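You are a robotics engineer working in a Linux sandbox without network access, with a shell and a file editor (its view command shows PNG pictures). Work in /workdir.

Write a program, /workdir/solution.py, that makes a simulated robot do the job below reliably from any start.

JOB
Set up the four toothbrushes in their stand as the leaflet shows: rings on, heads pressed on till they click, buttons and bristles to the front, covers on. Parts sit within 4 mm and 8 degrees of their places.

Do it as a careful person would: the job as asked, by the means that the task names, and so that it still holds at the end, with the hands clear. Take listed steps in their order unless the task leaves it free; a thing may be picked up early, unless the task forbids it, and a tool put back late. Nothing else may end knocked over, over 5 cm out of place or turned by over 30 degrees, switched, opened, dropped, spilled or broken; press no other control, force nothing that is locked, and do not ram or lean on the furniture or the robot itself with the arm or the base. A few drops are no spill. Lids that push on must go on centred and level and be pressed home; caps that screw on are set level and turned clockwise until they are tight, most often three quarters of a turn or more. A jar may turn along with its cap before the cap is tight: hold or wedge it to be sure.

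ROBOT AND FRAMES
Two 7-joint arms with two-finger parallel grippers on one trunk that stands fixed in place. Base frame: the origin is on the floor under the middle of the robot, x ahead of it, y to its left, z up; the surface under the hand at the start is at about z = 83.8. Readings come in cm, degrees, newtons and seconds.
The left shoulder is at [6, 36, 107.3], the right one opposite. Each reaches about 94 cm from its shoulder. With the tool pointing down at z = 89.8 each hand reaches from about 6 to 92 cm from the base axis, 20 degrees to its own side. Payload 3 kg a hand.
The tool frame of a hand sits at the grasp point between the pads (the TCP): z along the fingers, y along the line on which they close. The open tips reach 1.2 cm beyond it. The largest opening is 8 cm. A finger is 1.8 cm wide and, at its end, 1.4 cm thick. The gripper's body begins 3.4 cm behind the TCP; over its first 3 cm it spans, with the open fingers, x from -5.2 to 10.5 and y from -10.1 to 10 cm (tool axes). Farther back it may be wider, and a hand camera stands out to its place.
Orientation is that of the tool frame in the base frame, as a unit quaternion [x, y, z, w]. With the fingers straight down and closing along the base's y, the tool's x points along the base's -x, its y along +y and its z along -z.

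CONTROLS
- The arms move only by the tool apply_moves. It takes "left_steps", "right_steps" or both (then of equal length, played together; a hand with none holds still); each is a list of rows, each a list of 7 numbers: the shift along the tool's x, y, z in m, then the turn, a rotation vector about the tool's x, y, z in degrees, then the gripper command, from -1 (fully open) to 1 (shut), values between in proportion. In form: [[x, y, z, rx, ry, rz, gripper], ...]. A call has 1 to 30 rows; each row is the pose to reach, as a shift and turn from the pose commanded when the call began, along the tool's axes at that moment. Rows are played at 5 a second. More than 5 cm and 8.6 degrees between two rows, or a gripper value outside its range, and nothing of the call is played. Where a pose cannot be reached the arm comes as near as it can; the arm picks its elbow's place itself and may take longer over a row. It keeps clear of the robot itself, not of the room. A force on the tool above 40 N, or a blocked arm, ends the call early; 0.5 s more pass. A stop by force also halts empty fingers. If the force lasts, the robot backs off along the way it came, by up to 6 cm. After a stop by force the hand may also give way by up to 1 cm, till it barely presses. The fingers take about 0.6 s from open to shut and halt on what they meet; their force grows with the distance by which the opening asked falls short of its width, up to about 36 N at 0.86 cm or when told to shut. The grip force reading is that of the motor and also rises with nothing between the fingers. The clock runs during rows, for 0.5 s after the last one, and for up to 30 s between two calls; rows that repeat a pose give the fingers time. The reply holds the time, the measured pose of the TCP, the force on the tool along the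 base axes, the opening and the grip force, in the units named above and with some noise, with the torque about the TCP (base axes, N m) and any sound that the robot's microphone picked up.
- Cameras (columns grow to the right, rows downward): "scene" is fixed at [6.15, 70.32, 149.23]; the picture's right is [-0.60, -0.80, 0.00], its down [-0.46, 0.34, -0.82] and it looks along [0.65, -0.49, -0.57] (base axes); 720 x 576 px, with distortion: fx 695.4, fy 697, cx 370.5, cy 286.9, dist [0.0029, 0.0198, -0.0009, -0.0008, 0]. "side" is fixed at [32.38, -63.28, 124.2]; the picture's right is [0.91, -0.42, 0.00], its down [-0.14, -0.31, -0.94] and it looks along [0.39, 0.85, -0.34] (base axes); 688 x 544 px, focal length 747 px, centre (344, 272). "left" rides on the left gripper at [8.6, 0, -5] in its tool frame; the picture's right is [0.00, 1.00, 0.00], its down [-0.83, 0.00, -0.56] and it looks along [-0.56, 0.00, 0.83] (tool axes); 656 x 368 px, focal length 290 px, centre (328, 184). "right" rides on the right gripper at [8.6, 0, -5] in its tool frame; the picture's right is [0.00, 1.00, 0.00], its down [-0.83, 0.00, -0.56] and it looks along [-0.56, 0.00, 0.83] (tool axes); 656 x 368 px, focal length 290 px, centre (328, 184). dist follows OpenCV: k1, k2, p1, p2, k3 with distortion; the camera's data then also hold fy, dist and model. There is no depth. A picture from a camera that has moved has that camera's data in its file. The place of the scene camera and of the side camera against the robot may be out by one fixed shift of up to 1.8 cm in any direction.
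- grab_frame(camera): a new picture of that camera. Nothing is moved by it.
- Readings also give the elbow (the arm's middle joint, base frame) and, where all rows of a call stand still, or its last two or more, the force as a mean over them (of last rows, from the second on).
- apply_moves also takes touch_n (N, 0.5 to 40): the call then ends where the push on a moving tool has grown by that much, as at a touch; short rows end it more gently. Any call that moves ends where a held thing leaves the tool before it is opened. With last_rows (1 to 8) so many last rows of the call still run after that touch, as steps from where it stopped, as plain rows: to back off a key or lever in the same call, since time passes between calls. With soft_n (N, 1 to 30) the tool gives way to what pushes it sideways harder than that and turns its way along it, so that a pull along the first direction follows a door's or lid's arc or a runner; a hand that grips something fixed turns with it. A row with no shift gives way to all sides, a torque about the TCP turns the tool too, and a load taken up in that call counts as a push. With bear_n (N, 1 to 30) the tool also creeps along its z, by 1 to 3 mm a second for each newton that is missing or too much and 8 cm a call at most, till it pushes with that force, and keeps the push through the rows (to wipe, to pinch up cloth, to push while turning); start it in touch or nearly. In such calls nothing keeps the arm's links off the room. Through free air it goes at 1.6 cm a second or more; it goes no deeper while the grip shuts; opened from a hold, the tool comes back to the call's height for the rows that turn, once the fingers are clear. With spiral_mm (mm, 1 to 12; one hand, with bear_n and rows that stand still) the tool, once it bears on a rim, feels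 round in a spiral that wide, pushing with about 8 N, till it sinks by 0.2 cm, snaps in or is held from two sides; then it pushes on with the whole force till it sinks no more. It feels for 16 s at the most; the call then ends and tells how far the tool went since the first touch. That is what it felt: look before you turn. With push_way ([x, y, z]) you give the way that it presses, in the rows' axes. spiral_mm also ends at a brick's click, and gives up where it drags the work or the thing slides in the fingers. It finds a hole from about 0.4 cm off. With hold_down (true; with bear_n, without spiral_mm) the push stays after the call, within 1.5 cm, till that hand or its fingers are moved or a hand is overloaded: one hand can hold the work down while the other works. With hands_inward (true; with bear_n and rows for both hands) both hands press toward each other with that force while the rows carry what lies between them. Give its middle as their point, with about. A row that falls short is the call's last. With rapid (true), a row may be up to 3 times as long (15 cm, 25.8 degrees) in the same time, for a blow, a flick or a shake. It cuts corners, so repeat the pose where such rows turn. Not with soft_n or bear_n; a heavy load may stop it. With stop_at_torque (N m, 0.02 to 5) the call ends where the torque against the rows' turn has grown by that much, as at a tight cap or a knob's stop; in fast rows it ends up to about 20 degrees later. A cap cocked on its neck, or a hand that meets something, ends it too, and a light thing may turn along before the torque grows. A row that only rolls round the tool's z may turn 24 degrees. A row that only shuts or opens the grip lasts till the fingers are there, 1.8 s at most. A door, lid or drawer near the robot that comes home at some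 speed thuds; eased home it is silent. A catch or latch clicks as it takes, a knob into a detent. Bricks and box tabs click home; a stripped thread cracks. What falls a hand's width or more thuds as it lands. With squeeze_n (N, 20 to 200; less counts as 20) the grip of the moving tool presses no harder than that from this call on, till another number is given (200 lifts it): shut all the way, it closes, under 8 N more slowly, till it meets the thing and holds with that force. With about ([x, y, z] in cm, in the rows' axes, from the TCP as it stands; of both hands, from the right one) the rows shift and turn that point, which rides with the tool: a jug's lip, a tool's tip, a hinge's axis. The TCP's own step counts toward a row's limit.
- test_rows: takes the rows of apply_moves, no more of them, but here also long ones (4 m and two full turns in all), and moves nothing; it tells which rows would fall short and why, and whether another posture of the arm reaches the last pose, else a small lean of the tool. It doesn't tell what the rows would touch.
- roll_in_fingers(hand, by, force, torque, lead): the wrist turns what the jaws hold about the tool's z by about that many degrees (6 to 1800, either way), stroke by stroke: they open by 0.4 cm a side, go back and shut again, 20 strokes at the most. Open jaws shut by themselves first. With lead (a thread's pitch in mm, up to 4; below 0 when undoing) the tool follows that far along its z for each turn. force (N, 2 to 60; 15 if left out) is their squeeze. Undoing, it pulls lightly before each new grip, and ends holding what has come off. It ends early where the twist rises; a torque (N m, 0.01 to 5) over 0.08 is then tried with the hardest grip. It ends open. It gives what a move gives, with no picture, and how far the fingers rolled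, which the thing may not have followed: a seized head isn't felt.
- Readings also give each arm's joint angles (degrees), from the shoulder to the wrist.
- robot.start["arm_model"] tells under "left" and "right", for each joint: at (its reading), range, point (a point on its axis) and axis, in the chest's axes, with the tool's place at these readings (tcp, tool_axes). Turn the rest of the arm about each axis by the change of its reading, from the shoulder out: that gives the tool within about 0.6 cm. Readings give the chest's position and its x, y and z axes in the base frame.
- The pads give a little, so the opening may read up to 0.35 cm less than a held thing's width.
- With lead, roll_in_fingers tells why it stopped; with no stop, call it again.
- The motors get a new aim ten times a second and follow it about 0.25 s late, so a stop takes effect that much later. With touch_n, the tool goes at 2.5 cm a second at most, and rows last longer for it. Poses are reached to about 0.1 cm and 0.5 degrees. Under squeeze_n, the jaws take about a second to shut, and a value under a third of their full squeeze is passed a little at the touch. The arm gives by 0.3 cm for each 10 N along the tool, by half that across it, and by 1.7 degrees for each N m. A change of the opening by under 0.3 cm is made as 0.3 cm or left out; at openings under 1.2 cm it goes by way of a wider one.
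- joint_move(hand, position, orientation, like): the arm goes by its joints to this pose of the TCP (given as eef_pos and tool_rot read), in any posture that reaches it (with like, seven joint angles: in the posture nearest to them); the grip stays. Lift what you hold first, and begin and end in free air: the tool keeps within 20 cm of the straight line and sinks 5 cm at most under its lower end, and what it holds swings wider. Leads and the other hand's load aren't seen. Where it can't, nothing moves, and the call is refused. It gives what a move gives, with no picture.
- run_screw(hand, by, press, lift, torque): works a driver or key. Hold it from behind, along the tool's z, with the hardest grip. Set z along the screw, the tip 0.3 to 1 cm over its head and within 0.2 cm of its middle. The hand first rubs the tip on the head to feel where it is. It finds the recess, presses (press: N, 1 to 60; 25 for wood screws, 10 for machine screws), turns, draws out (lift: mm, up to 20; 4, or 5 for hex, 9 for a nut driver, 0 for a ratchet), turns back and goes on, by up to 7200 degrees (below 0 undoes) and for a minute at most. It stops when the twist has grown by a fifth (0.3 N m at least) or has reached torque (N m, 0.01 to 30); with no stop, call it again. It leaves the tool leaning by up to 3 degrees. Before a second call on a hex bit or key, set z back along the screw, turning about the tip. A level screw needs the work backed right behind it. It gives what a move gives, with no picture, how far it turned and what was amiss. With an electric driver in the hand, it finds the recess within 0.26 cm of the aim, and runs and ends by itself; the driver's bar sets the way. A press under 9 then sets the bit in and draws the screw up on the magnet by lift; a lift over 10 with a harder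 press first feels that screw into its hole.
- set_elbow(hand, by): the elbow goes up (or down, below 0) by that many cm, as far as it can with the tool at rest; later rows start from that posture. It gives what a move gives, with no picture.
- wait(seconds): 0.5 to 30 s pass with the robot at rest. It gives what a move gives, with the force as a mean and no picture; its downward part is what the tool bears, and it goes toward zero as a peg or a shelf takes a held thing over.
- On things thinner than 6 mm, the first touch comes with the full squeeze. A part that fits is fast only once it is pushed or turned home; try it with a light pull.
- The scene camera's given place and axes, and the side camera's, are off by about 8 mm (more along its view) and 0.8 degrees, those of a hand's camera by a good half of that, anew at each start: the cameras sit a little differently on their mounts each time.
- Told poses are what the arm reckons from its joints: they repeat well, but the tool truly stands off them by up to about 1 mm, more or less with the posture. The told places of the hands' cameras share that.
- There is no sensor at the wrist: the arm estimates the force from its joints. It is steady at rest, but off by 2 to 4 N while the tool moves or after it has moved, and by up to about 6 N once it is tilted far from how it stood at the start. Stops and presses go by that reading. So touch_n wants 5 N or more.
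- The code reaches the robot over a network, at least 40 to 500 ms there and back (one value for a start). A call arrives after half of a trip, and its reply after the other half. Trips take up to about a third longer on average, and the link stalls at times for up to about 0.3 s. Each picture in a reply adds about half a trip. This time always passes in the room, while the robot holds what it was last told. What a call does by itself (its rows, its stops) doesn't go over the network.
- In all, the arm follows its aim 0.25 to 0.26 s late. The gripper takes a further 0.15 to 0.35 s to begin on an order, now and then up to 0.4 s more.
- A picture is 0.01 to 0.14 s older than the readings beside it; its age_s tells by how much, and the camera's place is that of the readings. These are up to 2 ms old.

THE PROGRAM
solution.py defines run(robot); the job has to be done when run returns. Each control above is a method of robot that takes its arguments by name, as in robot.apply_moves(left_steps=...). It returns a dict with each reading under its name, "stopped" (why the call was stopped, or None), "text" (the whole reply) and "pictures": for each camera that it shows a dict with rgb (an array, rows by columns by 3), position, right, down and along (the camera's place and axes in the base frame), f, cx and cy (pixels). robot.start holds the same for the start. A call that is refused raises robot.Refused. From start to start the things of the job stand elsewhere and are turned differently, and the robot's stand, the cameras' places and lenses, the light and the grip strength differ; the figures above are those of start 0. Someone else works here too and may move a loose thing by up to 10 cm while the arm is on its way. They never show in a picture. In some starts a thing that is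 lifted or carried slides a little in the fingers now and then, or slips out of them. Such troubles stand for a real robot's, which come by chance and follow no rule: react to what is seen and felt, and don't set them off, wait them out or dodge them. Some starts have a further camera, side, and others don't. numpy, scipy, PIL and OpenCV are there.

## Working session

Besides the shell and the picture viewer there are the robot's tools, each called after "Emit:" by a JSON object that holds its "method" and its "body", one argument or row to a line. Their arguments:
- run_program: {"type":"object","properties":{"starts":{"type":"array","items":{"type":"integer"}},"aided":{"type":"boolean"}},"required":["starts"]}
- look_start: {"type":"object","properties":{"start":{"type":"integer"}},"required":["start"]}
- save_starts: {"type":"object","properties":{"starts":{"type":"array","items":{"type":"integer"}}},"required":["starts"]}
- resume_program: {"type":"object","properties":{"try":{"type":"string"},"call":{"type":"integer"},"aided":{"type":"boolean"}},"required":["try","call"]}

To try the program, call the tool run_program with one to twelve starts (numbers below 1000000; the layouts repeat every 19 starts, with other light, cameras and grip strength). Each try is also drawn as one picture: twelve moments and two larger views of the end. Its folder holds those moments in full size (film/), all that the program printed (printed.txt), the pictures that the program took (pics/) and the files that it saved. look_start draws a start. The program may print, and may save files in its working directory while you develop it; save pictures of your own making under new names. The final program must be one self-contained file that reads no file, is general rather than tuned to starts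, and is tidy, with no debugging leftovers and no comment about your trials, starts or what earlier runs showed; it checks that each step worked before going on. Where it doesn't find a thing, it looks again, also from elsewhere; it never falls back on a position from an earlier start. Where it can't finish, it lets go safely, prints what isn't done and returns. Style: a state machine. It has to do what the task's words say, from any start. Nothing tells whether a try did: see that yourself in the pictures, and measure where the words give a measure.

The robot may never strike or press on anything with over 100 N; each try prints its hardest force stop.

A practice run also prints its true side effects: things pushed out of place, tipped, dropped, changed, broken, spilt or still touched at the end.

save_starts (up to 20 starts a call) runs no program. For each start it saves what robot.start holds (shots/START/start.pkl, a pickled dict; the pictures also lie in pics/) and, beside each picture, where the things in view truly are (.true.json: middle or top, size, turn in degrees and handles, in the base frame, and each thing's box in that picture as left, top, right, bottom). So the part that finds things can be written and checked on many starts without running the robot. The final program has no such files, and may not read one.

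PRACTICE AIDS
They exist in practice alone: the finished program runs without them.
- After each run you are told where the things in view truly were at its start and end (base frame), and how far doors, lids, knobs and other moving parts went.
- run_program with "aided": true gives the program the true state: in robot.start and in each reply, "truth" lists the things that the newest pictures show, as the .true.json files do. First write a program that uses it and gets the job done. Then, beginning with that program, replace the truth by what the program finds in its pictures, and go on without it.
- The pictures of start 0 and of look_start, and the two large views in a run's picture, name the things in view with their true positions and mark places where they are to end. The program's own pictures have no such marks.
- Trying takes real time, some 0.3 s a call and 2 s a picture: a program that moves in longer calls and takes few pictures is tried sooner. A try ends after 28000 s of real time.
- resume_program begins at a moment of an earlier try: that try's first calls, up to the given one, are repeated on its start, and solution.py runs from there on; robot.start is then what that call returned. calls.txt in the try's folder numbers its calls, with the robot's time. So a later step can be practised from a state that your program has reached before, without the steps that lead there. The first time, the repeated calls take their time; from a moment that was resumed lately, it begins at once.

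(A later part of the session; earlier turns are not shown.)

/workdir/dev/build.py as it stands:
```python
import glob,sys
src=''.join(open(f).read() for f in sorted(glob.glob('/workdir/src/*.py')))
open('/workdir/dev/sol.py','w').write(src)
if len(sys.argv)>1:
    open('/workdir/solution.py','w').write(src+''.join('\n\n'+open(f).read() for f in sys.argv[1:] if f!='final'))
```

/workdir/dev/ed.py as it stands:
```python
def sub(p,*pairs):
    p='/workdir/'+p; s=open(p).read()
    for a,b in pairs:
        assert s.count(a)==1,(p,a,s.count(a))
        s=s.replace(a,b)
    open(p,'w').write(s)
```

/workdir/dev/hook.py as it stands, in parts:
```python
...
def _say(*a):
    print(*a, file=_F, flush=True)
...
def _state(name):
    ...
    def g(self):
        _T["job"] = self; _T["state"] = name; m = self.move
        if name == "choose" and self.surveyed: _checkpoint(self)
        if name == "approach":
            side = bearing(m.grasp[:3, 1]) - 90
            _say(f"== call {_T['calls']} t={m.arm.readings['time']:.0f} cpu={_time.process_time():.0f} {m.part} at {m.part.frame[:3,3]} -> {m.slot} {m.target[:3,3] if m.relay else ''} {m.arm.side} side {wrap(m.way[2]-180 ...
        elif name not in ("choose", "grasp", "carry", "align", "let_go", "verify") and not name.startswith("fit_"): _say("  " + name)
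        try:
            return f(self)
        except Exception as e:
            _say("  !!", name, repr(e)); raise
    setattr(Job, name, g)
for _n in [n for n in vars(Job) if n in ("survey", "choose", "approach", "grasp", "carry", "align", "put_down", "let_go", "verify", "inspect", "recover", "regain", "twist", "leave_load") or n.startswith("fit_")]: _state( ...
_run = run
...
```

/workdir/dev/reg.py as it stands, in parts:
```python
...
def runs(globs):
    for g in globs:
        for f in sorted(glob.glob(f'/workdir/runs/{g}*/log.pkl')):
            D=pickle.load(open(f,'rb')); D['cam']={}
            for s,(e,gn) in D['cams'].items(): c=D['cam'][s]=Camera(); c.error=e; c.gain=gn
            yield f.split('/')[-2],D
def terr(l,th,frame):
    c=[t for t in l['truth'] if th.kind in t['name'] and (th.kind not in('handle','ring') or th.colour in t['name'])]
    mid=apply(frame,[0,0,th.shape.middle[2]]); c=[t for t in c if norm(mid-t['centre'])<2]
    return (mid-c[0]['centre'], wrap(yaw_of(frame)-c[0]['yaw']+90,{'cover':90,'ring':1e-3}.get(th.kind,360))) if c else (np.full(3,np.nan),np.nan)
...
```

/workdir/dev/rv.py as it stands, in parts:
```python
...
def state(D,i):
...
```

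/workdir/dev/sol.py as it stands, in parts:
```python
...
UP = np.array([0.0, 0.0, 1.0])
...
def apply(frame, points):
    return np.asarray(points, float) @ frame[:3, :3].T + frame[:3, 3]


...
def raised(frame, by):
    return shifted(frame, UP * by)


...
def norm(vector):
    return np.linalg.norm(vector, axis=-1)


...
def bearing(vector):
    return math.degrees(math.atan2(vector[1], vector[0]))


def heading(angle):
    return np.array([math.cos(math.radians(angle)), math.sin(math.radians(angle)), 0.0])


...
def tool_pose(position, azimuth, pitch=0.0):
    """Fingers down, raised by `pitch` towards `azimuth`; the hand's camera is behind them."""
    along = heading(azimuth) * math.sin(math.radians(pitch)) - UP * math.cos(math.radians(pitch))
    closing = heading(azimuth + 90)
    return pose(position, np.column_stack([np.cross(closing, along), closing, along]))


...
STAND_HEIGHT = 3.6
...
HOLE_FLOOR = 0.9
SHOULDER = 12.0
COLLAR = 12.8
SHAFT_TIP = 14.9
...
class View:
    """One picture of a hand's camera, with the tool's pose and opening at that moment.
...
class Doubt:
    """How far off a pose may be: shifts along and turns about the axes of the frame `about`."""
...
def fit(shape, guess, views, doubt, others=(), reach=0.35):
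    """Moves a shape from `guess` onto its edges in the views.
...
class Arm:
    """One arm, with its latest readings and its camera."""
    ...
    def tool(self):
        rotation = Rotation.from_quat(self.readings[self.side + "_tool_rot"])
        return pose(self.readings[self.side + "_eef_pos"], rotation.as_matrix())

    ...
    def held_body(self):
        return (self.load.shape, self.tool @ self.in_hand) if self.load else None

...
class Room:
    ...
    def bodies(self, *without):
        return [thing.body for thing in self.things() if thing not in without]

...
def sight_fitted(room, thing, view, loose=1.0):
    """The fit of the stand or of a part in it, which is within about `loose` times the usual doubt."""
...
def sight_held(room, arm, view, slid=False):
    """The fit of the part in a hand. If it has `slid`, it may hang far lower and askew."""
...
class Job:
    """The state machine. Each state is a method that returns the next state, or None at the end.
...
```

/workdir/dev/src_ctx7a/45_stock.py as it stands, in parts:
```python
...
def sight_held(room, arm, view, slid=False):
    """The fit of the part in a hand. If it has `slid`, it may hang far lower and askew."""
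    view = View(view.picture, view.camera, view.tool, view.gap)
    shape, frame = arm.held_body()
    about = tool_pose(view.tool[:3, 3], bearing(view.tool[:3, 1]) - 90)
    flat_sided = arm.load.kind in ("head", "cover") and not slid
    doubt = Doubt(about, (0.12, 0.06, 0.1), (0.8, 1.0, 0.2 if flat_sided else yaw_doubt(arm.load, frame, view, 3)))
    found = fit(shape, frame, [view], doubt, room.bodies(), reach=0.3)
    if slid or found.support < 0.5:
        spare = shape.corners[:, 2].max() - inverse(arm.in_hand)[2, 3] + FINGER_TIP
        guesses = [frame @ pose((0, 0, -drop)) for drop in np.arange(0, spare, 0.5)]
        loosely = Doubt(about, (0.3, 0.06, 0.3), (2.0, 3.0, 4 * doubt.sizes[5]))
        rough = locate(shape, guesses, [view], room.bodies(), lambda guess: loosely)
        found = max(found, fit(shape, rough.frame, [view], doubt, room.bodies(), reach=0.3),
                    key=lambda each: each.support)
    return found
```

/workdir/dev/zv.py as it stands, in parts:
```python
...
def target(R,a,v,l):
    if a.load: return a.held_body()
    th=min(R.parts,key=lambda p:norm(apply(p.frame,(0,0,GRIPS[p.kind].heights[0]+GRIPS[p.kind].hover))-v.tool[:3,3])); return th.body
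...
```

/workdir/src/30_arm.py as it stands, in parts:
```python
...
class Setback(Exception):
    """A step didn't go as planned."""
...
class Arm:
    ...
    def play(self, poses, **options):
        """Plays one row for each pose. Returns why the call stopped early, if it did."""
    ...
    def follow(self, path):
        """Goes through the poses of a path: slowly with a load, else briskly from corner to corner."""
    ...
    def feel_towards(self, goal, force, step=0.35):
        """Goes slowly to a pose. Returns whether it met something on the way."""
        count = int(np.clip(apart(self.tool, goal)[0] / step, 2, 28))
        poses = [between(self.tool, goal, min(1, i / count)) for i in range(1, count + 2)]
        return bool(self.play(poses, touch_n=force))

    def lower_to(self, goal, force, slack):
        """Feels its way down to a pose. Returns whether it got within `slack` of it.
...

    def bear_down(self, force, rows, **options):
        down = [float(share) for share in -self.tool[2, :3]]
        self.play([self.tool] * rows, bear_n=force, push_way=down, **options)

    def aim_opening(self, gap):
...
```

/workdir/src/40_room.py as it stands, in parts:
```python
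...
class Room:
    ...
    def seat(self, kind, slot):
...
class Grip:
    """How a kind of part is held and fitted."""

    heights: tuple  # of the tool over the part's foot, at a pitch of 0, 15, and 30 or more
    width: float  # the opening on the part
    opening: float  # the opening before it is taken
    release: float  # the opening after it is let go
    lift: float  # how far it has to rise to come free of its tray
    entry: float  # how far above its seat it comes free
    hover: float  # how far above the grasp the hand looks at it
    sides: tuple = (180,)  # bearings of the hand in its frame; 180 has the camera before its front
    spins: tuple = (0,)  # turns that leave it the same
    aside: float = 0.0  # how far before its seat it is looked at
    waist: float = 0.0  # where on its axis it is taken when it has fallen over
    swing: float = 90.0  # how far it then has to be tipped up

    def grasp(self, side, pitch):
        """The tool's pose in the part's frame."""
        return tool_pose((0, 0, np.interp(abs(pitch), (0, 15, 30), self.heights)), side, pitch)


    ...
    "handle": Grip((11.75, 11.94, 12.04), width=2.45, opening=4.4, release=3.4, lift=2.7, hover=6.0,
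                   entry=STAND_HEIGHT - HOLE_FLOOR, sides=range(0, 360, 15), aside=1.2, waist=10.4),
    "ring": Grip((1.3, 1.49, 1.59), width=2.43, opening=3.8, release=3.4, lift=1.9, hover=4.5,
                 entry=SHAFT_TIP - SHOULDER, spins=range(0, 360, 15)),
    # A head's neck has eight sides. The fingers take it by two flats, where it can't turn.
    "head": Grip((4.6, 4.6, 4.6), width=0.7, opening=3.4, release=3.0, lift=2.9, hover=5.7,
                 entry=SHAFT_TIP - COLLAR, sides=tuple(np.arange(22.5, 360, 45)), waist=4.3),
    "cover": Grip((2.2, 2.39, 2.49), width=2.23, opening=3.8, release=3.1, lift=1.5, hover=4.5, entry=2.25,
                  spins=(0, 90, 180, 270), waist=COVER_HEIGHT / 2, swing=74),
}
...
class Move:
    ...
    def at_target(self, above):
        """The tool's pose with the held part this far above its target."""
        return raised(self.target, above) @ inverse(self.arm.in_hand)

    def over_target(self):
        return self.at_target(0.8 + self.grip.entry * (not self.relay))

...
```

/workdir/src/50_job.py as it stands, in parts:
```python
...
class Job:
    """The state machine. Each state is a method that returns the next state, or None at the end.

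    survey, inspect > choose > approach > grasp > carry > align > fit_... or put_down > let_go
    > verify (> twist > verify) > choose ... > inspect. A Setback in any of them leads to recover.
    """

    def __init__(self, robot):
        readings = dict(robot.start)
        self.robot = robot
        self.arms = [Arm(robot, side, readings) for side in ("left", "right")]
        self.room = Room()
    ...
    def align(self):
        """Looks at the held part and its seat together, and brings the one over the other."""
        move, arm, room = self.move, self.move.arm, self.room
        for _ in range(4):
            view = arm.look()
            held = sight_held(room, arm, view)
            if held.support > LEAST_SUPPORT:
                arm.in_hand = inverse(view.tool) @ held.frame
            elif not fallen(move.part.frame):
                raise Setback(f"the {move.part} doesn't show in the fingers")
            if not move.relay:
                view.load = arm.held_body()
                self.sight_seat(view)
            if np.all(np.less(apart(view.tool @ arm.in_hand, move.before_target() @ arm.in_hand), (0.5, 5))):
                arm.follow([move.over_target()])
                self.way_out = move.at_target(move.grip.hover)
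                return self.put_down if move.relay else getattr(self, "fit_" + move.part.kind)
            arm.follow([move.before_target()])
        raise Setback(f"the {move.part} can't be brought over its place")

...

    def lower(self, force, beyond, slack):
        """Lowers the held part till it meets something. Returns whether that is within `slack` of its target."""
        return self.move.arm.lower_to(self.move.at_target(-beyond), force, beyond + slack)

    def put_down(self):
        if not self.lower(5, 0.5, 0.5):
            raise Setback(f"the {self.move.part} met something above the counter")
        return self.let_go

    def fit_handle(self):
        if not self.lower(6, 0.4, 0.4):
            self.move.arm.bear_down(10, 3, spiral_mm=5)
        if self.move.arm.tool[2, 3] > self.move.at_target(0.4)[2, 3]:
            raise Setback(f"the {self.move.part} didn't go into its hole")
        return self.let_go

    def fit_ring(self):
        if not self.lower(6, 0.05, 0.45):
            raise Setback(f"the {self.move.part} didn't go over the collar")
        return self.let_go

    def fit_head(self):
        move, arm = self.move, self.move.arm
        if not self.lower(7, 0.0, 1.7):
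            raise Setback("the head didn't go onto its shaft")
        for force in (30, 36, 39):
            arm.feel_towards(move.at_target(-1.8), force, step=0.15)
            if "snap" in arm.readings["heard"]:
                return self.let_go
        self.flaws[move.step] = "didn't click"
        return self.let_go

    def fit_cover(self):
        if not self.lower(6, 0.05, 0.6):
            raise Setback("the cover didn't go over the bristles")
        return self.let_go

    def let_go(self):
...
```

```bash
cd /workdir && grep -h -B1 "{} n=" runs/023_start1[4567]/dev.txt runs/021_start*/dev.txt | cut -c1-170 | head -60; sed -n 236,250p runs/023_start15/calls.txt | cut -c1-250; python3 dev/zv.py 023_start15 28 31 32 33 35
```

```text
      play t=447.1 {'touch_n': 30} n=17 at [ 81.9   25.28 102.16] left [ 0.04 -0.08  1.82] F [-3.5 -1.5 25.7] gap 0.67 heard 'snap' 
      play t=451.2 {} n=4 at [ 81.9   25.45 105.99] left [ 0.04  0.09 -1.85] F [-3.4 -1.1  1.4] gap 2.95 heard '' 
--
      play t=531.8 {'touch_n': 30} n=20 at [ 81.79  20.39 102.19] left [ 0.06 -0.04  1.79] F [-3.8  0.1 24.3] gap 0.67 heard 'snap' 
      play t=535.9 {} n=4 at [ 81.67  20.46 106.24] left [-0.06  0.03 -1.66] F [-1.7 -0.5  0.9] gap 2.95 heard '' 
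--
      play t=607.5 {'touch_n': 30} n=21 at [ 81.91  10.56 102.1 ] left [-0.02  0.09  1.85] F [ 0.2 -2.6 21.7] gap 0.68 heard 'snap' 
      play t=611.5 {} n=4 at [ 82.07  10.36 105.94] left [ 0.14 -0.11 -1.81] F [ 1.  -1.6 -1.2] gap 2.99 heard '' 
--
      play t=705.6 {'touch_n': 30} n=16 at [ 81.84  15.33 102.03] left [ 0.06 -0.05  1.73] F [-2.6 -2.2 25. ] gap 0.67 heard 'snap' 
      play t=709.6 {} n=4 at [ 81.75  15.42 106.09] left [-0.03  0.04 -1.71] F [-2.2  0.5  1. ] gap 2.97 heard '' 
--
      play t=578.5 {'touch_n': 30} n=20 at [ 81.02  12.71 102.16] left [-0.05  0.07  1.79] F [-1.6  0.  22.8] gap 0.67 heard 'snap' 
      play t=582.7 {} n=4 at [ 81.12  12.64 106.19] left [ 0.05  0.   -1.68] F [-0.4  0.9  0.6] gap 2.94 heard '' 
--
      play t=615.0 {'touch_n': 30} n=17 at [ 80.66  -2.19 102.22] left [ 0.02 -0.08  1.97] F [-4.1 -0.3 28.4] gap 0.67 heard 'snap' 
      play t=619.0 {} n=4 at [ 80.63  -1.95 105.67] left [-0.01  0.16 -2.08] F [0.2 0.5 0.3] gap 2.98 heard '' 
--
      play t=830.4 {'touch_n': 30} n=17 at [ 80.66   7.4  102.13] left [ 0.07 -0.    1.8 ] F [-2.1 -0.9 25.2] gap 0.67 heard 'snap' 
      play t=834.5 {} n=4 at [ 80.57   7.37 105.98] left [-0.02 -0.03 -1.85] F [-0.6 -0.4  0.6] gap 2.94 heard '' 
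--
      play t=941.0 {'touch_n': 30} n=20 at [ 80.5    2.52 102.1 ] left [ 0.04 -0.02  1.78] F [ 0.1 -2.3 22.2] gap 0.67 heard 'snap' 
      play t=944.8 {} n=4 at [ 80.34   2.45 106.27] left [-0.12 -0.09 -1.55] F [ 1.8  0.3 -0.9] gap 2.94 heard '' 
--
      play t=494.4 {'touch_n': 30} n=16 at [ 76.4   13.39 102.01] left [ 0.13 -0.03  1.74] F [-2.2  0.1 23.6] gap 0.66 heard 'snap' 
      play t=498.8 {} n=4 at [ 76.21  13.41 106.03] left [-0.06 -0.01 -1.74] F [ 0.1  0.8 -0.5] gap 2.96 heard '' 
--
      play t=541.5 {'touch_n': 30} n=20 at [ 74.07   8.85 102.18] left [-0.09  0.01  1.82] F [-1.1  1.  25.7] gap 0.66 heard 'snap' 
      play t=545.5 {} n=4 at [ 74.29   8.75 106.24] left [ 0.13 -0.09 -1.62] F [0.1 3.5 3.7] gap 2.96 heard '' 
--
      play t=584.9 {'touch_n': 30} n=17 at [ 71.88   4.35 102.12] left [-0.02  0.1   1.83] F [-1.  -0.6 29.9] gap 0.66 heard 'snap' 
      play t=589.5 {} n=4 at [ 71.96   4.25 105.99] left [ 0.06  0.   -1.8 ] F [0.7 0.7 1.8] gap 2.96 heard '' 
--
      play t=625.0 {'touch_n': 30} n=21 at [ 69.79  -0.07 102.11] left [0.11 0.08 1.76] F [-2.   1.  25.9] gap 0.66 heard 'snap' 
      play t=629.0 {} n=4 at [ 69.66  -0.26 106.19] left [-0.02 -0.11 -1.66] F [1.2 3.  2.8] gap 2.96 heard '' 
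--
      play t=444.4 {'touch_n': 30} n=20 at [ 76.76  19.1  102.08] left [ 0.09 -0.09  1.81] F [ 0.3  1.1 25.6] gap 0.67 heard 'snap' 
      play t=448.2 {} n=4 at [ 76.54  19.29 106.05] left [-0.13  0.1  -1.72] F [ 0.3  0.8 -0.3] gap 2.96 heard '' 
--
      play t=486.6 {'touch_n': 30} n=20 at [ 79.13   9.51 102.11] left [0.04 0.02 1.81] F [ 1.1 -1.7 22.1] gap 0.67 heard 'snap' 
      play t=490.5 {} n=4 at [ 79.1    9.46 106.04] left [ 0.01 -0.03 -1.76] F [-0.8 -3.  -0.3] gap 2.98 heard '' 
--
      play t=569.8 {'touch_n': 30} n=20 at [ 78.    14.22 102.17] left [0.11 0.02 1.85] F [-0.3 -0.5 23.1] gap 0.67 heard 'snap' 
      play t=573.7 {} n=4 at [ 77.8   14.18 106.09] left [-0.09 -0.02 -1.73] F [ 2.2  0.9 -0.3] gap 2.96 heard '' 
--
      play t=611.8 {'touch_n': 30} n=20 at [ 80.37   4.61 102.03] left [0.06 0.03 1.79] F [ 0.2 -1.8 20.8] gap 0.7 heard 'snap' 
      play t=615.6 {} n=4 at [ 80.25   4.61 106.03] left [-0.06  0.03 -1.71] F [ 0.7 -1.1 -0.8] gap 3.02 heard '' 
--
      play t=522.3 {'touch_n': 30} n=20 at [ 81.97  10.56 102.07] left [ 0.03 -0.01  1.84] F [-0.2  0.  20.7] gap 0.72 heard 'snap' 
      play t=525.9 {} n=4 at [ 81.95  10.54 106.15] left [ 0.01 -0.03 -1.68] F [ 0.4 -2.9 -0.2] gap 3.02 heard '' 
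--
      play t=616.0 {'touch_n': 30} n=16 at [ 81.84  25.33 102.04] left [ 0.07 -0.07  1.8 ] F [-4.6  0.3 26.6] gap 0.72 heard 'snap' 
      play t=620.2 {} n=4 at [ 81.84  25.44 106.09] left [ 0.07  0.04 -1.75] F [-1.4  0.4  0.3] gap 3.02 heard '' 
--
      play t=732.3 {'touch_n': 30} n=17 at [ 81.76  20.16 102.08] left [ 0.06 -0.22  1.8 ] F [-4.1  0.  26.5] gap 0.7 heard 'snap' 
      play t=736.3 {} n=4 at [ 81.71  20.54 106.11] left [ 0.01  0.16 -1.77] F [-1.4 -0.2  1.9] gap 3.01 heard '' 
--
      play t=764.9 {'touch_n': 30} n=20 at [ 81.7   15.43 102.  ] left [-0.01 -0.03  1.81] F [-2.7  0.5 24.7] gap 0.67 heard 'snap' 
      play t=768.9 {} n=4 at [ 81.67  15.45 106.09] left [-0.04 -0.01 -1.7 ] F [-1.6 -0.4  0.5] gap 2.97 heard '' 
--
236 595.3 s apply_moves
237 597.3 s apply_moves
238 598.9 s apply_moves
239 603.5 s apply_moves
240 603.8 s grab_frame
241 605.1 s apply_moves
242 605.4 s grab_frame
243 606.7 s apply_moves
244 608.5 s apply_moves
245 610.8 s apply_moves
246 615.0 s apply_moves
247 617.4 s apply_moves
248 619.0 s apply_moves
249 620.3 s apply_moves
250 621.7 s apply_moves
```

View /tmp/v.png

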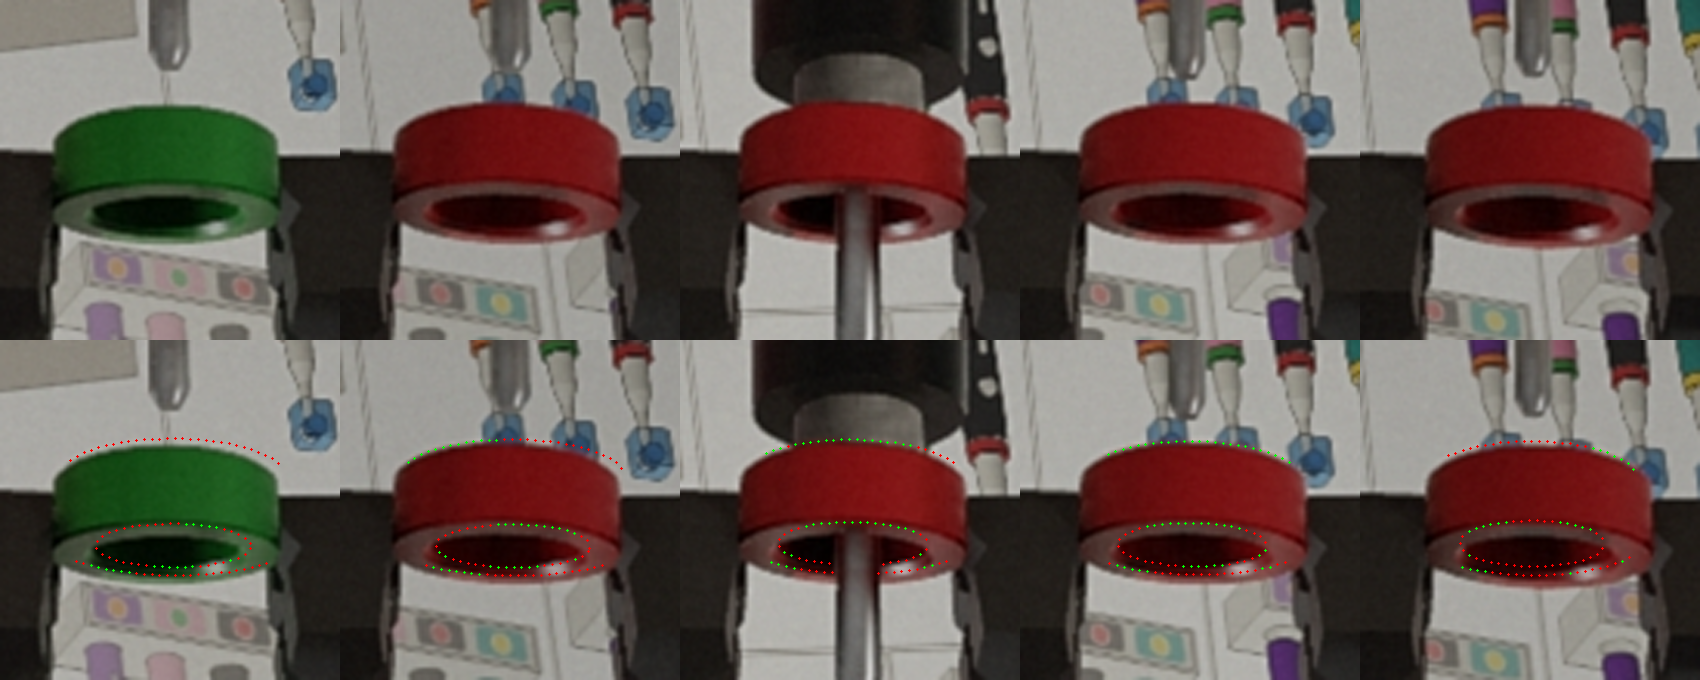

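```bash
cd /workdir && cat dev/reg.py; grep -n "== call" runs/023_start17/dev.txt | cut -c1-140 | sed -n 8,14p
cat > dev/verbose.py <<'EOF'
_p3 = Arm.play
def _play3(self, poses, **o):
    before = self.tool[:3, 3].copy()
    try:
        return _p3(self, poses, **o)
    finally:
        r = self.readings
        _say(f"        v {before} -> want {poses[-1][:3,3]} got {self.tool[:3,3]} F {np.array(r[self.side + '_ft_force'])} gap {self.gap} | {r['stopped']}")
Arm.play = _play3
_ver = Job.verify
def _verify3(self):
    _ver(self); return None
Job.verify = _verify3
Job.finish = lambda self: None
Job.inspect = lambda self: (setattr(self, "inspected", True), self.choose)[1]
EOF
```

```text
"""re-run the close sightings of logged runs: reg.py KINDS run-globs"""
import sys; sys.path.insert(0,'/workdir/dev')
from rv import *
def runs(globs):
    for g in globs:
        for f in sorted(glob.glob(f'/workdir/runs/{g}*/log.pkl')):
            D=pickle.load(open(f,'rb')); D['cam']={}
            for s,(e,gn) in D['cams'].items(): c=D['cam'][s]=Camera(); c.error=e; c.gain=gn
            yield f.split('/')[-2],D
def terr(l,th,frame):
    c=[t for t in l['truth'] if th.kind in t['name'] and (th.kind not in('handle','ring') or th.colour in t['name'])]
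    mid=apply(frame,[0,0,th.shape.middle[2]]); c=[t for t in c if norm(mid-t['centre'])<2]
    return (mid-c[0]['centre'], wrap(yaw_of(frame)-c[0]['yaw']+90,{'cover':90,'ring':1e-3}.get(th.kind,360))) if c else (np.full(3,np.nan),np.nan)
if __name__=='__main__':
    kinds=sys.argv[1].split(','); S={}
    for name,D in runs(sys.argv[2:]):
        for i,l in enumerate(D['log']):
            if l['state'] not in('approach','align','verify'): continue
            R,a,v=state(D,i)
            if l['state']=='align':
                th=a.load
                if th.kind not in kinds: continue
                f=sight_held(R,a,v)
            else:
                th=min([p for p in R.parts if (p.slot is None)==(l['state']=='approach')],key=lambda p:norm(apply(p.frame,(0,0,GRIPS[p.kind].heights[0]+GRIPS[p.kind].hover))-v.tool[:3,3]))
                if th.kind not in kinds: continue
                f=sight_fitted(R,th,v) if l['state']=='verify' else fit(th.shape,th.frame,[v],resting(th.shape,.5,yaw_doubt(th,th.frame,v,8))(th.frame),R.neighbours(th),reach=.5)
            e,y=terr(l,th,f.frame); S.setdefault((str(th),l['state']),[]).append((min(f.support,f.support_of(th.colour)) if l['state']!='align' else f.support,norm(e[:2]),y,name[1:]+':'+str(i)))
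    for k in sorted(S):
        a=np.array([r[:3] for r in S[k]]); w=sorted(S[k])[:3]
        print(k,len(a),'sup med %.2f'%np.median(a[:,0]),'xy med %.2f max %.2f'%(np.nanmedian(a[:,1]),np.nanmax(a[:,1])),'yaw rms %.1f'%np.sqrt(np.nanmean(a[:,2]**2)),' '.join('%.2f@%s'%(r[0],r[3].replace('start','')) for r in w))
52:== call 131 t=314 cpu=53 yellow ring at [74.81 43.3  84.62] -> 0  left side 0 pitch 0 cost 1.5
59:== call 145 t=342 cpu=84 head at [83.12 -6.08 84.58] -> 0 [74.   1.  83.8] right side 68 pitch 25 cost 9.8
65:== call 161 t=404 cpu=86 head at [74.   1.  83.8] -> 0  left side 22 pitch 20 cost 2.6
74:== call 179 t=449 cpu=88 head at [ 83.61 -12.68  84.59] -> 2  right side 22 pitch 30 cost 6.4
83:== call 196 t=492 cpu=101 head at [ 84.61 -25.83  84.6 ] -> 1 [74.   1.  83.8] right side -22 pitch 10 cost 8.8
89:== call 209 t=531 cpu=103 head at [74.   1.  83.8] -> 1  left side -68 pitch 20 cost 4.8
98:== call 227 t=575 cpu=105 head at [ 84.13 -19.26  84.58] -> 3  right side 22 pitch 30 cost 3.7
```

```bash
cd /workdir && echo "023_start17 161" > dev/resume.txt && python3 dev/build.py dev/hook.py dev/verbose.py
cat > /tmp/h.py <<'EOF'
import sys; sys.path.insert(0,'/workdir/dev')
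from reg import *
# held fits: error against truth, less the error of the seat seen in the same view
def variant(room, arm, view, extra):
    v=View(view.picture,view.camera,view.tool,view.gap+extra); return sight_held(room,arm,v)
S={}
for name,D in runs(['020','021','023']):
    for i,l in enumerate(D['log']):
        if l['state']!='align' or D['log'][i-1]['state']!='approach': continue
        R,a,v=state(D,i); th=a.load
        e0=terr(l,th,a.held_body()[1])[0]; ray=a.held_body()[1][:3,3]-v.eye; ray=heading(bearing(ray))
        S.setdefault((th.kind,'prior'),[]).append((e0@ray,e0[2],0,name+':%d'%i))
        for extra in (0,0.3,0.5):
            f=variant(R,a,v,extra); e=terr(l,th,f.frame)[0]
            S.setdefault((th.kind,str(extra)),[]).append((e@ray,e[2],f.support,name+':%d'%i))
for k in sorted(S):
    a=np.array([r[:3] for r in S[k]]); ok=~np.isnan(a[:,0]); w=[S[k][j] for j in np.argsort(-np.abs(np.nan_to_num(a[:,0])))[:3]]
    print(k,ok.sum(),'along mean %.3f sd %.3f | z mean %.3f sd %.3f | sup %.2f'%(a[ok,0].mean(),a[ok,0].std(),a[ok,1].mean(),a[ok,1].std(),np.median(a[:,2])),' '.join('%.2f@%s'%(r[0],r[3].replace('_start','_')) for r in w))
EOF
export OMP_NUM_THREADS=1; python3 /tmp/h.py
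```

```text
('cover', '0') 49 along mean 0.114 sd 0.093 | z mean -0.018 sd 0.060 | sup 0.95 0.33@020_13:49 0.30@023_14:55 0.29@021_14:59
('cover', '0.3') 49 along mean 0.114 sd 0.091 | z mean -0.017 sd 0.054 | sup 0.94 0.34@020_13:49 0.29@023_15:90 0.28@021_14:59
('cover', '0.5') 49 along mean 0.110 sd 0.090 | z mean -0.015 sd 0.053 | sup 0.94 0.32@020_13:49 0.29@021_14:59 0.28@023_15:90
('cover', 'prior') 49 along mean 0.068 sd 0.127 | z mean -0.037 sd 0.047 | sup 0.00 0.32@023_15:96 0.31@020_13:49 0.29@023_17:53
('handle', '0') 45 along mean 0.054 sd 0.077 | z mean -0.042 sd 0.057 | sup 0.77 0.20@020_18:13 0.20@020_13:22 0.20@020_2:22
('handle', '0.3') 45 along mean 0.050 sd 0.077 | z mean -0.040 sd 0.058 | sup 0.75 0.21@020_18:13 0.20@020_13:22 0.19@020_2:22
('handle', '0.5') 45 along mean 0.040 sd 0.075 | z mean -0.033 sd 0.060 | sup 0.73 0.20@020_13:22 0.19@020_18:13 0.18@020_13:16
('handle', 'prior') 45 along mean 0.012 sd 0.106 | z mean -0.010 sd 0.051 | sup 0.00 0.28@020_18:13 -0.25@021_7:13 -0.22@020_7:83
('head', '0') 46 along mean 0.131 sd 0.129 | z mean -0.021 sd 0.055 | sup 0.86 0.50@021_2:57 0.49@021_16:53 0.29@020_13:40
('head', '0.3') 46 along mean 0.131 sd 0.130 | z mean -0.022 sd 0.057 | sup 0.71 0.49@021_2:57 0.49@021_16:53 0.30@020_13:40
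('head', '0.5') 46 along mean 0.134 sd 0.123 | z mean -0.025 sd 0.053 | sup 0.57 0.49@021_2:57 0.47@021_16:53 0.30@020_13:40
('head', 'prior') 46 along mean 0.127 sd 0.152 | z mean 0.006 sd 0.092 | sup 0.00 0.59@021_16:53 0.55@021_2:57 0.37@021_2:53
('ring', '0') 48 along mean 0.045 sd 0.146 | z mean -0.034 sd 0.061 | sup 0.87 0.31@020_18:40 0.31@023_15:31 0.30@023_14:25
('ring', '0.3') 48 along mean 0.064 sd 0.125 | z mean -0.043 sd 0.052 | sup 0.80 0.31@023_15:31 0.31@023_14:25 0.25@023_14:28
('ring', '0.5') 48 along mean 0.070 sd 0.120 | z mean -0.046 sd 0.051 | sup 0.78 0.30@023_15:31 0.29@023_14:25 0.28@020_2:45
('ring', 'prior') 48 along mean -0.026 sd 0.104 | z mean -0.040 sd 0.039 | sup 0.00 -0.29@020_7:139 -0.26@023_16:25 -0.25@020_7:136
```

Emit:
{"method": "resume_program", "body": {
  "try": "023_start17",
  "call": 161,
  "aided": true
}}

```text
start 17: the program ran to its end; ended at 439 s after 16 calls; force stops 0; side effects: none; picture: runs/024_start17/film.png
truly, at the start (base frame, cm): toothbrush stand middle [78.5, 11.9, 85.6], turned -76.0 degrees; teal toothbrush handle middle [82.4, 35.2, 92.0], turned -101.0 degrees; yellow marker ring middle [74.9, 43.4, 85.0], turned -101.0 degrees; blue brush cover middle [74.1, -6.8, 85.8], turned -86.0 degrees; black toothbrush handle middle [85.0, 48.2, 92.0], turned -101.0 degrees; red marker ring middle [70.6, 29.7, 85.0], turned -50.0 degrees; blue brush cover middle [74.6, -13.3, 85.8], turned -86.0 degrees; pink toothbrush handle middle [81.1, 28.7, 92.0], turned -101.0 degrees; green marker ring middle [76.1, 49.9, 85.0], turned -101.0 degrees; blue brush cover middle [75.1, -19.9, 85.8], turned -86.0 degrees; purple toothbrush handle middle [83.7, 41.7, 92.0], turned -101.0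 degrees; orange marker ring middle [71.4, 35.6, 85.0], turned -143.0 degrees; blue brush cover middle [75.6, -26.5, 85.8], turned -86.0 degrees; white brush head middle [83.0, -6.1, 88.2], turned -86.0 degrees; white brush head middle [83.5, -12.7, 88.2], turned -46.0 degrees; white brush head middle [84.0, -19.2, 88.2], turned -116.0 degrees
truly, at the end (base frame, cm): toothbrush stand middle [78.5, 11.9, 85.6], turned -76.0 degrees; teal toothbrush handle middle [76.7, 19.1, 92.1], turned -76.0 degrees; yellow marker ring middle [76.7, 19.2, 97.1], turned -125.0 degrees; blue brush cover middle [74.1, -6.8, 85.8], turned -86.0 degrees; black toothbrush handle middle [77.8, 14.2, 92.1], turned -76.0 degrees; red marker ring middle [77.9, 14.2, 97.1], turned -84.0 degrees; blue brush cover middle [74.6, -13.3, 85.8], turned -86.0 degrees; pink toothbrush handle middle [79.1, 9.5, 92.1], turned -76.0 degrees; green marker ring middle [79.0, 9.5, 97.1], turned -131.0 degrees; blue brush cover middle [75.1, -19.9, 85.8], turned -86.0 degrees; purple toothbrush handle middle [80.3, 4.6, 92.1], turned -75.0 degrees; orange marker ring middle [80.3, 4.5, 97.1], turned 163.0 degrees; blue brush cover middle [75.6, -26.5, 85.8], turned -86.0 degrees; white brush head middle [73.8, 1.0, 87.4], turned -120.0 degrees; white brush head middle [79.0, 9.5, 101.1], turned -78.0 degrees; white brush head middle [84.0, -19.2, 88.2], turned -116.0 degrees
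```

```bash
cd /workdir && tail -16 runs/024_start17/dev.txt | cut -c1-420
```

```text
        v [ 83.69 -12.53  89.26] -> want [ 83.69 -12.53  92.16] got [ 83.68 -12.57  92.07] F [ 0.1 -0.4 -0.6] gap 0.67 | None
        v [ 83.68 -12.57  92.07] -> want [ 79.09   9.32 105.08] got [ 79.15   9.3  105.14] F [-0.3 -1.9 -0.9] gap 0.67 | None
        v [ 79.15   9.3  105.14] -> want [ 79.09   9.35 105.08] got [ 79.14   9.37 105.13] F [-0.4 -1.8 -0.3] gap 0.67 | None
    sight_held #1 head s 1.00/95 d [ 0.05  0.01 -0.03] [ 0.29 -0.32 -0.  ] err [ 0.27  0.06 -0.08] 2 lean 0.3/0
    sight_fitted #1 pink handle s 0.90/148 own 0.94 b 1.00 d [ 0.05  0.18 -0.01] 1 err [0.12 0.   0.04] -0 lean 0.2/0
        v [ 79.14   9.37 105.13] -> want [ 79.08   9.5  105.09] got [ 79.09   9.44 105.11] F [-0.2 -1.8 -0.4] gap 0.67 | None
      play t=430.0 {'touch_n': 7} n=9 at [ 79.14   9.53 102.83] left [0.06 0.03 0.64] F [ 0.6 -1.4  1. ] gap 0.67 heard '' row 9 (right hand): TOUCH
        v [ 79.09   9.44 105.11] -> want [ 79.08   9.5  102.19] got [ 79.14   9.53 102.83] F [ 0.6 -1.4  1. ] gap 0.67 | stopped in row 9 (right hand): the force on the tool changed by as much as was asked; the commanded pose now lies on the row's line, as far along as the tool got
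      play t=434.0 {'touch_n': 30} n=17 at [ 79.1    9.51 102.18] left [0.02 0.01 1.79] F [-0.6 -2.5 21.7] gap 0.67 heard 'snap' 
        v [ 79.14   9.53 102.83] -> want [ 79.08   9.5  100.39] got [ 79.1    9.51 102.18] F [-0.6 -2.5 21.7] gap 0.67 | None
        v [ 79.1    9.51 102.18] -> want [ 79.1    9.51 102.18] got [ 79.14   9.53 102.2 ] F [ 0.5 -2.1  0.8] gap 2.96 | None
      play t=437.8 {} n=4 at [ 79.06   9.49 106.09] left [-0.02 -0.01 -1.8 ] F [ 0.8 -1.4 -1.1] gap 2.96 heard '' 
        v [ 79.14   9.53 102.2 ] -> want [ 79.08   9.5  107.89] got [ 79.06   9.49 106.09] F [ 0.8 -1.4 -1.1] gap 2.96 | None
        v [ 79.06   9.49 106.09] -> want [ 79.08   9.5  107.89] got [ 79.08   9.49 107.96] F [-0.3  0.2  0. ] gap 2.96 | None
    sight_fitted #2 head s 0.88/204 own 0.97 b 0.00 d [0.05 0.04 0.02] -0 err [0.16 0.02 0.01] 1 lean 0.1/0
end t=439 cpu=3 pics=3 setbacks=0
```

```bash
cd /workdir && cat > /tmp/h.py <<'EOF'
import sys; sys.path.insert(0,'/workdir/dev')
from reg import *
def variant(room, arm, view, extra, sx, sz):
    view=View(view.picture,view.camera,view.tool,view.gap+extra)
    shape, frame = arm.held_body()
    about = tool_pose(view.tool[:3, 3], bearing(view.tool[:3, 1]) - 90)
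    doubt = Doubt(about, (sx, 0.06, sz), (0.8, 1.0, 0.2))
    return fit(shape, frame, [view], doubt, room.bodies(), reach=0.3)
S={}
for name,D in runs(['016','020','021','023']):
    for i,l in enumerate(D['log']):
        if l['state']!='align' or D['log'][i-1]['state']!='approach': continue
        R,a,v=state(D,i); th=a.load
        if th.kind not in sys.argv[1]: continue
        bases=[p for p in R.parts if p.kind==('head' if th.kind=='cover' else 'handle') and p.slot is not None and norm((p.frame-v.tool)[:2,3])<1.5]
        if not bases: continue
        b=bases[0]; fb=sight_fitted(R,b,v); eb=terr(l,b,fb.frame)[0]+(apply(fb.frame,(0,0,b.shape.corners[:,2].max()-1))-apply(fb.frame,(0,0,b.shape.middle[2])))*[1,1,0]
        ray=heading(bearing(a.held_body()[1][:3,3]-v.eye)); side=np.cross(UP,ray)
        def add(k,frame,s):
            e=terr(l,th,frame)[0]-eb; S.setdefault((th.kind,k),[]).append((e@ray,e@side,s,name+':%d'%i))
        add('prior',a.held_body()[1],0)
        for var in ((0,.12,.1),(0.4,.12,.1),(0.4,.05,.05),(0.4,.03,.06),(0.4,.025,.025),(0,.025,.025)):
            f=variant(R,a,v,*var); add(str(var),f.frame,f.support)
for k in S:
    a=np.array([r[:3] for r in S[k]]); ok=~np.isnan(a[:,0]); w=[S[k][j] for j in np.argsort(-np.abs(np.nan_to_num(a[:,0])))[:3]]
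    print(k,ok.sum(),'along mean %.3f sd %.3f | side mean %.3f sd %.3f | sup %.2f'%(a[ok,0].mean(),a[ok,0].std(),a[ok,1].mean(),a[ok,1].std(),np.median(a[:,2])),' '.join('%.2f@%s'%(r[0],r[3].replace('_start','_')) for r in w))
EOF
export OMP_NUM_THREADS=1; python3 /tmp/h.py ring & python3 /tmp/h.py head,cover > /tmp/o2; wait; cat /tmp/o2
```

```text
('ring', 'prior') 82 along mean -0.034 sd 0.090 | side mean 0.058 sd 0.090 | sup 0.00 -0.26@020_18:43 -0.21@016_18:25 -0.20@016_6:25
('ring', '(0, 0.12, 0.1)') 82 along mean 0.019 sd 0.100 | side mean -0.003 sd 0.052 | sup 0.93 0.31@023_14:25 0.30@023_15:31 -0.28@016_9:25
('ring', '(0.4, 0.12, 0.1)') 82 along mean 0.043 sd 0.086 | side mean -0.004 sd 0.046 | sup 0.80 0.31@023_14:25 0.30@023_15:31 -0.22@016_9:25
('ring', '(0.4, 0.05, 0.05)') 82 along mean 0.001 sd 0.079 | side mean -0.005 sd 0.045 | sup 0.79 -0.21@020_18:43 0.18@023_14:25 0.17@016_10:32
('ring', '(0.4, 0.03, 0.06)') 82 along mean -0.018 sd 0.086 | side mean -0.005 sd 0.045 | sup 0.79 -0.24@020_18:43 0.19@016_10:32 -0.19@016_18:25
('ring', '(0.4, 0.025, 0.025)') 82 along mean -0.010 sd 0.083 | side mean -0.005 sd 0.045 | sup 0.79 -0.23@020_18:43 -0.19@016_18:25 0.19@016_10:32
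('ring', '(0, 0.025, 0.025)') 82 along mean -0.014 sd 0.084 | side mean -0.004 sd 0.048 | sup 0.92 -0.23@020_18:43 -0.19@016_18:25 0.18@016_10:32
('head', 'prior') 57 along mean 0.091 sd 0.106 | side mean 0.029 sd 0.090 | sup 0.00 0.49@021_16:53 0.37@016_7:52 0.33@021_2:57
('head', '(0, 0.12, 0.1)') 57 along mean 0.104 sd 0.103 | side mean 0.007 sd 0.064 | sup 0.86 0.39@021_16:53 0.35@016_7:52 0.27@021_2:57
('head', '(0.4, 0.12, 0.1)') 57 along mean 0.112 sd 0.093 | side mean 0.012 sd 0.069 | sup 0.64 0.38@021_16:53 0.31@016_7:52 0.27@021_2:57
('head', '(0.4, 0.05, 0.05)') 57 along mean 0.098 sd 0.098 | side mean 0.011 sd 0.069 | sup 0.64 0.41@021_16:53 0.37@016_7:52 0.29@021_2:57
('head', '(0.4, 0.03, 0.06)') 57 along mean 0.097 sd 0.101 | side mean 0.012 sd 0.069 | sup 0.64 0.46@021_16:53 0.37@016_7:52 0.32@021_2:57
('head', '(0.4, 0.025, 0.025)') 57 along mean 0.090 sd 0.105 | side mean 0.011 sd 0.069 | sup 0.64 0.41@021_16:53 0.39@016_7:52 0.29@021_2:57
('head', '(0, 0.025, 0.025)') 57 along mean 0.090 sd 0.105 | side mean 0.008 sd 0.063 | sup 0.86 0.41@021_16:53 0.40@016_7:52 0.29@021_2:57
('cover', 'prior') 55 along mean -0.097 sd 0.102 | side mean 0.044 sd 0.076 | sup 0.00 -0.33@023_17:59 -0.27@020_13:58 -0.25@016_7:71
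('cover', '(0, 0.12, 0.1)') 55 along mean -0.045 sd 0.089 | side mean 0.013 sd 0.052 | sup 0.95 -0.31@023_17:59 -0.26@023_17:53 -0.22@020_13:58
('cover', '(0.4, 0.12, 0.1)') 55 along mean -0.047 sd 0.090 | side mean 0.012 sd 0.051 | sup 0.93 -0.30@023_17:59 -0.26@023_17:53 -0.23@020_13:58
('cover', '(0.4, 0.05, 0.05)') 55 along mean -0.072 sd 0.093 | side mean 0.013 sd 0.051 | sup 0.93 -0.31@023_17:59 -0.25@020_13:58 -0.21@023_17:53
('cover', '(0.4, 0.03, 0.06)') 55 along mean -0.087 sd 0.095 | side mean 0.013 sd 0.051 | sup 0.94 -0.31@023_17:59 -0.27@020_13:58 -0.21@021_14:70
('cover', '(0.4, 0.025, 0.025)') 55 along mean -0.086 sd 0.101 | side mean 0.012 sd 0.051 | sup 0.94 -0.32@023_17:59 -0.25@020_13:58 -0.21@021_14:70
('cover', '(0, 0.025, 0.025)') 55 along mean -0.086 sd 0.102 | side mean 0.012 sd 0.051 | sup 0.94 -0.33@023_17:59 -0.24@020_13:58 -0.21@021_14:70
```

```bash
cd /workdir && cat > /tmp/e.py <<'EOF'
import sys; sys.path.insert(0,'/workdir/dev')
from ed import sub
sub('src/45_stock.py',
('''    doubt = Doubt(about, (0.12, 0.06, 0.1), (0.8,''','''    doubt = Doubt(about, (0.06, 0.06, 0.07), (0.8,'''),
('''        found = max(found, fit(shape, rough.frame, [view], doubt, room.bodies(), reach=0.3),
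                    key=lambda each: each.support)
    return found
''','''        again = fit(shape, rough.frame, [view], doubt, room.bodies(), reach=0.3)
        if again.support > found.support + 0.12:
            return again
    return found
'''))
sub('src/30_arm.py',
('''    def bear_down(self, force, rows, **options):
        down = [float(share) for share in -self.tool[2, :3]]
        self.play([self.tool] * rows, bear_n=force, push_way=down, **options)
''','''    def feel_round(self):
        """Bears down on a rim and feels round in a spiral for the way in."""
        self.play([self.tool] * 3, bear_n=10, spiral_mm=5, push_way=[float(share) for share in -self.tool[2, :3]])

    def press_towards(self, goal, force):
        """Presses down towards a pose that lies beyond a stop, then takes the push off. Returns what was heard."""
        stopped = self.feel_towards(goal, force, step=0.15)
        heard = self.readings["heard"]
        if not stopped:  # the next rows count from the pose that was asked for, not from where the tool got
            self.play([raised(self.tool, self.tool[2, 3] - goal[2, 3] - 0.15)] * 2)
        return heard
'''))
sub('src/50_job.py',
('''    def lower(self, force, beyond, slack):
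        """Lowers the held part till it meets something. Returns whether that is within `slack` of its target."""
        return self.move.arm.lower_to(self.move.at_target(-beyond), force, beyond + slack)

    def put_down(self):
        if not self.lower(5, 0.5, 0.5):
            raise Setback(f"the {self.move.part} met something above the counter")
        return self.let_go

    def fit_handle(self):
        if not self.lower(6, 0.4, 0.4):
            self.move.arm.bear_down(10, 3, spiral_mm=5)
        if self.move.arm.tool[2, 3] > self.move.at_target(0.4)[2, 3]:
            raise Setback(f"the {self.move.part} didn't go into its hole")
        return self.let_go

    def fit_ring(self):
        if not self.lower(6, 0.05, 0.45):
            raise Setback(f"the {self.move.part} didn't go over the collar")
        return self.let_go

    def fit_head(self):
        move, arm = self.move, self.move.arm
        if not self.lower(7, 0.0, 1.7):
            raise Setback("the head didn't go onto its shaft")
        for force in (30, 36, 39):
            arm.feel_towards(move.at_target(-1.8), force, step=0.15)
            if "snap" in arm.readings["heard"]:
                return self.let_go
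        self.flaws[move.step] = "didn't click"
        return self.let_go

    def fit_cover(self):
        if not self.lower(6, 0.05, 0.6):
            raise Setback("the cover didn't go over the bristles")
        return self.let_go
''','''    def put_down(self):
        if not self.move.arm.lower_to(self.move.at_target(-0.5), 5, 1.0):
            raise Setback(f"the {self.move.part} met something above the counter")
        return self.let_go

    def insert(self):
        """Lowers the held part into or onto its seat."""
        move, arm, grip = self.move, self.move.arm, self.move.grip
        if not arm.lower_to(move.at_target(-grip.beyond), 6, grip.beyond + grip.slack):
            arm.feel_round()
            move.target[:2, 3] += (arm.tool - move.at_target(0))[:2, 3]
            if not arm.lower_to(move.at_target(-grip.beyond), 6, grip.beyond + grip.slack):
                raise Setback(f"the {move.part} didn't go down to its seat")
        return self.press if move.part.kind == "head" else self.let_go

    def press(self):
        """Presses a head on till it clicks."""
        move = self.move
        if not any("snap" in move.arm.press_towards(move.at_target(-1.8), force) for force in (30, 36, 39)):
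            self.flaws[move.step] = "didn't click"
        return self.let_go
'''),
('''getattr(self, "fit_" + move.part.kind)''','''self.insert'''),
('''align > fit_... or put_down''','''align > insert (> press) or put_down'''))
sub('src/40_room.py',
('''    hover: float  # how far above the grasp the hand looks at it
''','''    beyond: float  # how far past its seat the hand aims when it lowers it
    slack: float  # how far short of its seat it may stop without being pressed
    hover: float  # how far above the grasp the hand looks at it
'''),
('''                   entry=STAND_HEIGHT - HOLE_FLOOR, sides=range(0, 360, 15), aside=1.2, waist=10.4),
''','''                   entry=STAND_HEIGHT - HOLE_FLOOR, beyond=0.4, slack=0.4,
                   sides=range(0, 360, 15), aside=1.2, waist=10.4),
'''),
('''entry=SHAFT_TIP - SHOULDER, spins''','''entry=SHAFT_TIP - SHOULDER, beyond=0.05, slack=0.45, spins'''),
('''entry=SHAFT_TIP - COLLAR, sides''','''entry=SHAFT_TIP - COLLAR, beyond=0.0, slack=1.7, sides'''),
('''hover=4.5, entry=2.25,
                  spins''','''hover=4.5,
                  entry=2.25, beyond=0.05, slack=0.6, spins'''))
sub('dev/hook.py',
('''"align", "let_go", "verify") and not''','''"align", "let_go", "verify", "insert", "press") and not'''),
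('''"twist", "leave_load")''','''"twist", "leave_load", "insert", "press", "examine")'''))
EOF
python3 /tmp/e.py
cat > dev/miss.py <<'EOF'
# dev: aim beside the seat on purpose
_ins = Job.insert; _N = collections.Counter()
def _insert3(self):
    m = self.move
    if m.part.kind != "handle" and not self.tries[m.step]:
        _N[m.part.kind] += 1
        d = heading(90 * _N[m.part.kind] + 20) * {"ring": 0.38, "head": 0.45, "cover": 0.45}[m.part.kind]
        m.target[:3, 3] += d; _say("    MISS", d); m.arm.follow([m.over_target()])
    return _ins(self)
Job.insert = _insert3
EOF
python3 dev/build.py dev/hook.py dev/miss.py; grep -n "== call" runs/023_start16/dev.txt | cut -c1-100 | sed -n 4,6p; echo "023_start16 $(grep '== call' runs/023_start16/dev.txt | sed -n 5p | cut -d' ' -f3)" > dev/resume.txt; cat dev/resume.txt
```

```text
24:== call 73 t=205 cpu=36 purple handle at [76.91 37.68 84.59] -> 3  left side 0 pitch 0 cost 1.5
31:== call 88 t=245 cpu=40 yellow ring at [67.97 38.66 84.63] -> 0  left side 0 pitch 0 cost 1.8
38:== call 103 t=283 cpu=44 red ring at [66.57 25.53 84.62] -> 1  left side 0 pitch 0 cost 1.7
023_start16 88
```

Emit:
{"method": "resume_program", "body": {
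  "try": "023_start16",
  "call": 88,
  "aided": true
}}

```text
start 16: the program ran to its end; ended at 1923 s after 558 calls; force stops 0; side effects: none; picture: runs/025_start16/film.png
truly, at the start (base frame, cm): toothbrush stand middle [73.0, 6.6, 85.6], turned -116.0 degrees; teal toothbrush handle middle [76.3, 31.1, 92.0], turned -96.0 degrees; yellow marker ring middle [68.1, 38.7, 85.0], turned -96.0 degrees; blue brush cover middle [71.4, -10.2, 85.8], turned -89.0 degrees; black toothbrush handle middle [77.7, 44.2, 92.0], turned -96.0 degrees; red marker ring middle [66.6, 25.6, 85.0], turned -96.0 degrees; blue brush cover middle [71.5, -16.8, 85.8], turned -89.0 degrees; pink toothbrush handle middle [75.6, 24.6, 92.0], turned -96.0 degrees; green marker ring middle [68.8, 45.2, 85.0], turned -96.0 degrees; blue brush cover middle [71.6, -23.4, 85.8], turned -89.0 degrees; purple toothbrush handle middle [77.0, 37.7, 92.0], turned -96.0 degrees; orange marker ring middle [67.3, 32.1, 85.0], turned -96.0 degrees; blue brush cover middle [71.6, -30.0, 85.8], turned -89.0 degrees; white brush head middle [80.4, -10.1, 88.2], turned -89.0 degrees; white brush head middle [80.4, -16.8, 88.2], turned -49.0 degrees; white brush head middle [80.5, -23.3, 88.2], turned -119.0 degrees
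truly, at the end (base frame, cm): toothbrush stand middle [73.0, 6.6, 85.6], turned -116.0 degrees; teal toothbrush handle middle [76.3, 13.3, 92.1], turned -115.0 degrees; yellow marker ring middle [76.3, 13.4, 97.1], turned -133.0 degrees; blue brush cover middle [72.4, -5.4, 85.7], turned -75.0 degrees; black toothbrush handle middle [74.1, 8.8, 92.1], turned -116.0 degrees; red marker ring middle [74.1, 8.8, 97.1], turned -88.0 degrees; blue brush cover middle [75.8, 13.4, 103.8], turned -117.0 degrees; pink toothbrush handle middle [71.9, 4.3, 92.1], turned -116.0 degrees; green marker ring middle [71.9, 4.3, 97.1], turned -130.0 degrees; blue brush cover middle [73.7, 9.1, 103.8], turned -27.0 degrees; purple toothbrush handle middle [69.6, -0.1, 92.1], turned -117.0 degrees; orange marker ring middle [69.6, -0.2, 97.1], turned -127.0 degrees; blue brush cover middle [71.7, -30.0, 85.8], turned -89.0 degrees; white brush head middle [71.8, 4.3, 101.1], turned -116.0 degrees; white brush head middle [76.2, 13.4, 101.1], turned -117.0 degrees; white brush head middle [69.5, -0.1, 101.1], turned -117.0 degrees
Setback: the yellow ring didn't go down to its seat.
Setback: the orange ring didn't go down to its seat.
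Setback: the red ring didn't go down to its seat.
Setback: the green ring didn't go down to its seat.
Setback: the head didn't go down to its seat.
Setback: the head didn't go down to its seat.
Setback: the head didn't go down to its seat.
Setback: the head didn't go down to its seat.
Setback: the cover didn't go down to its seat.
Not done: the cover of brush 3 from the left isn't fitted.
Not done: the cover of brush 4 from the left isn't fitted.
```

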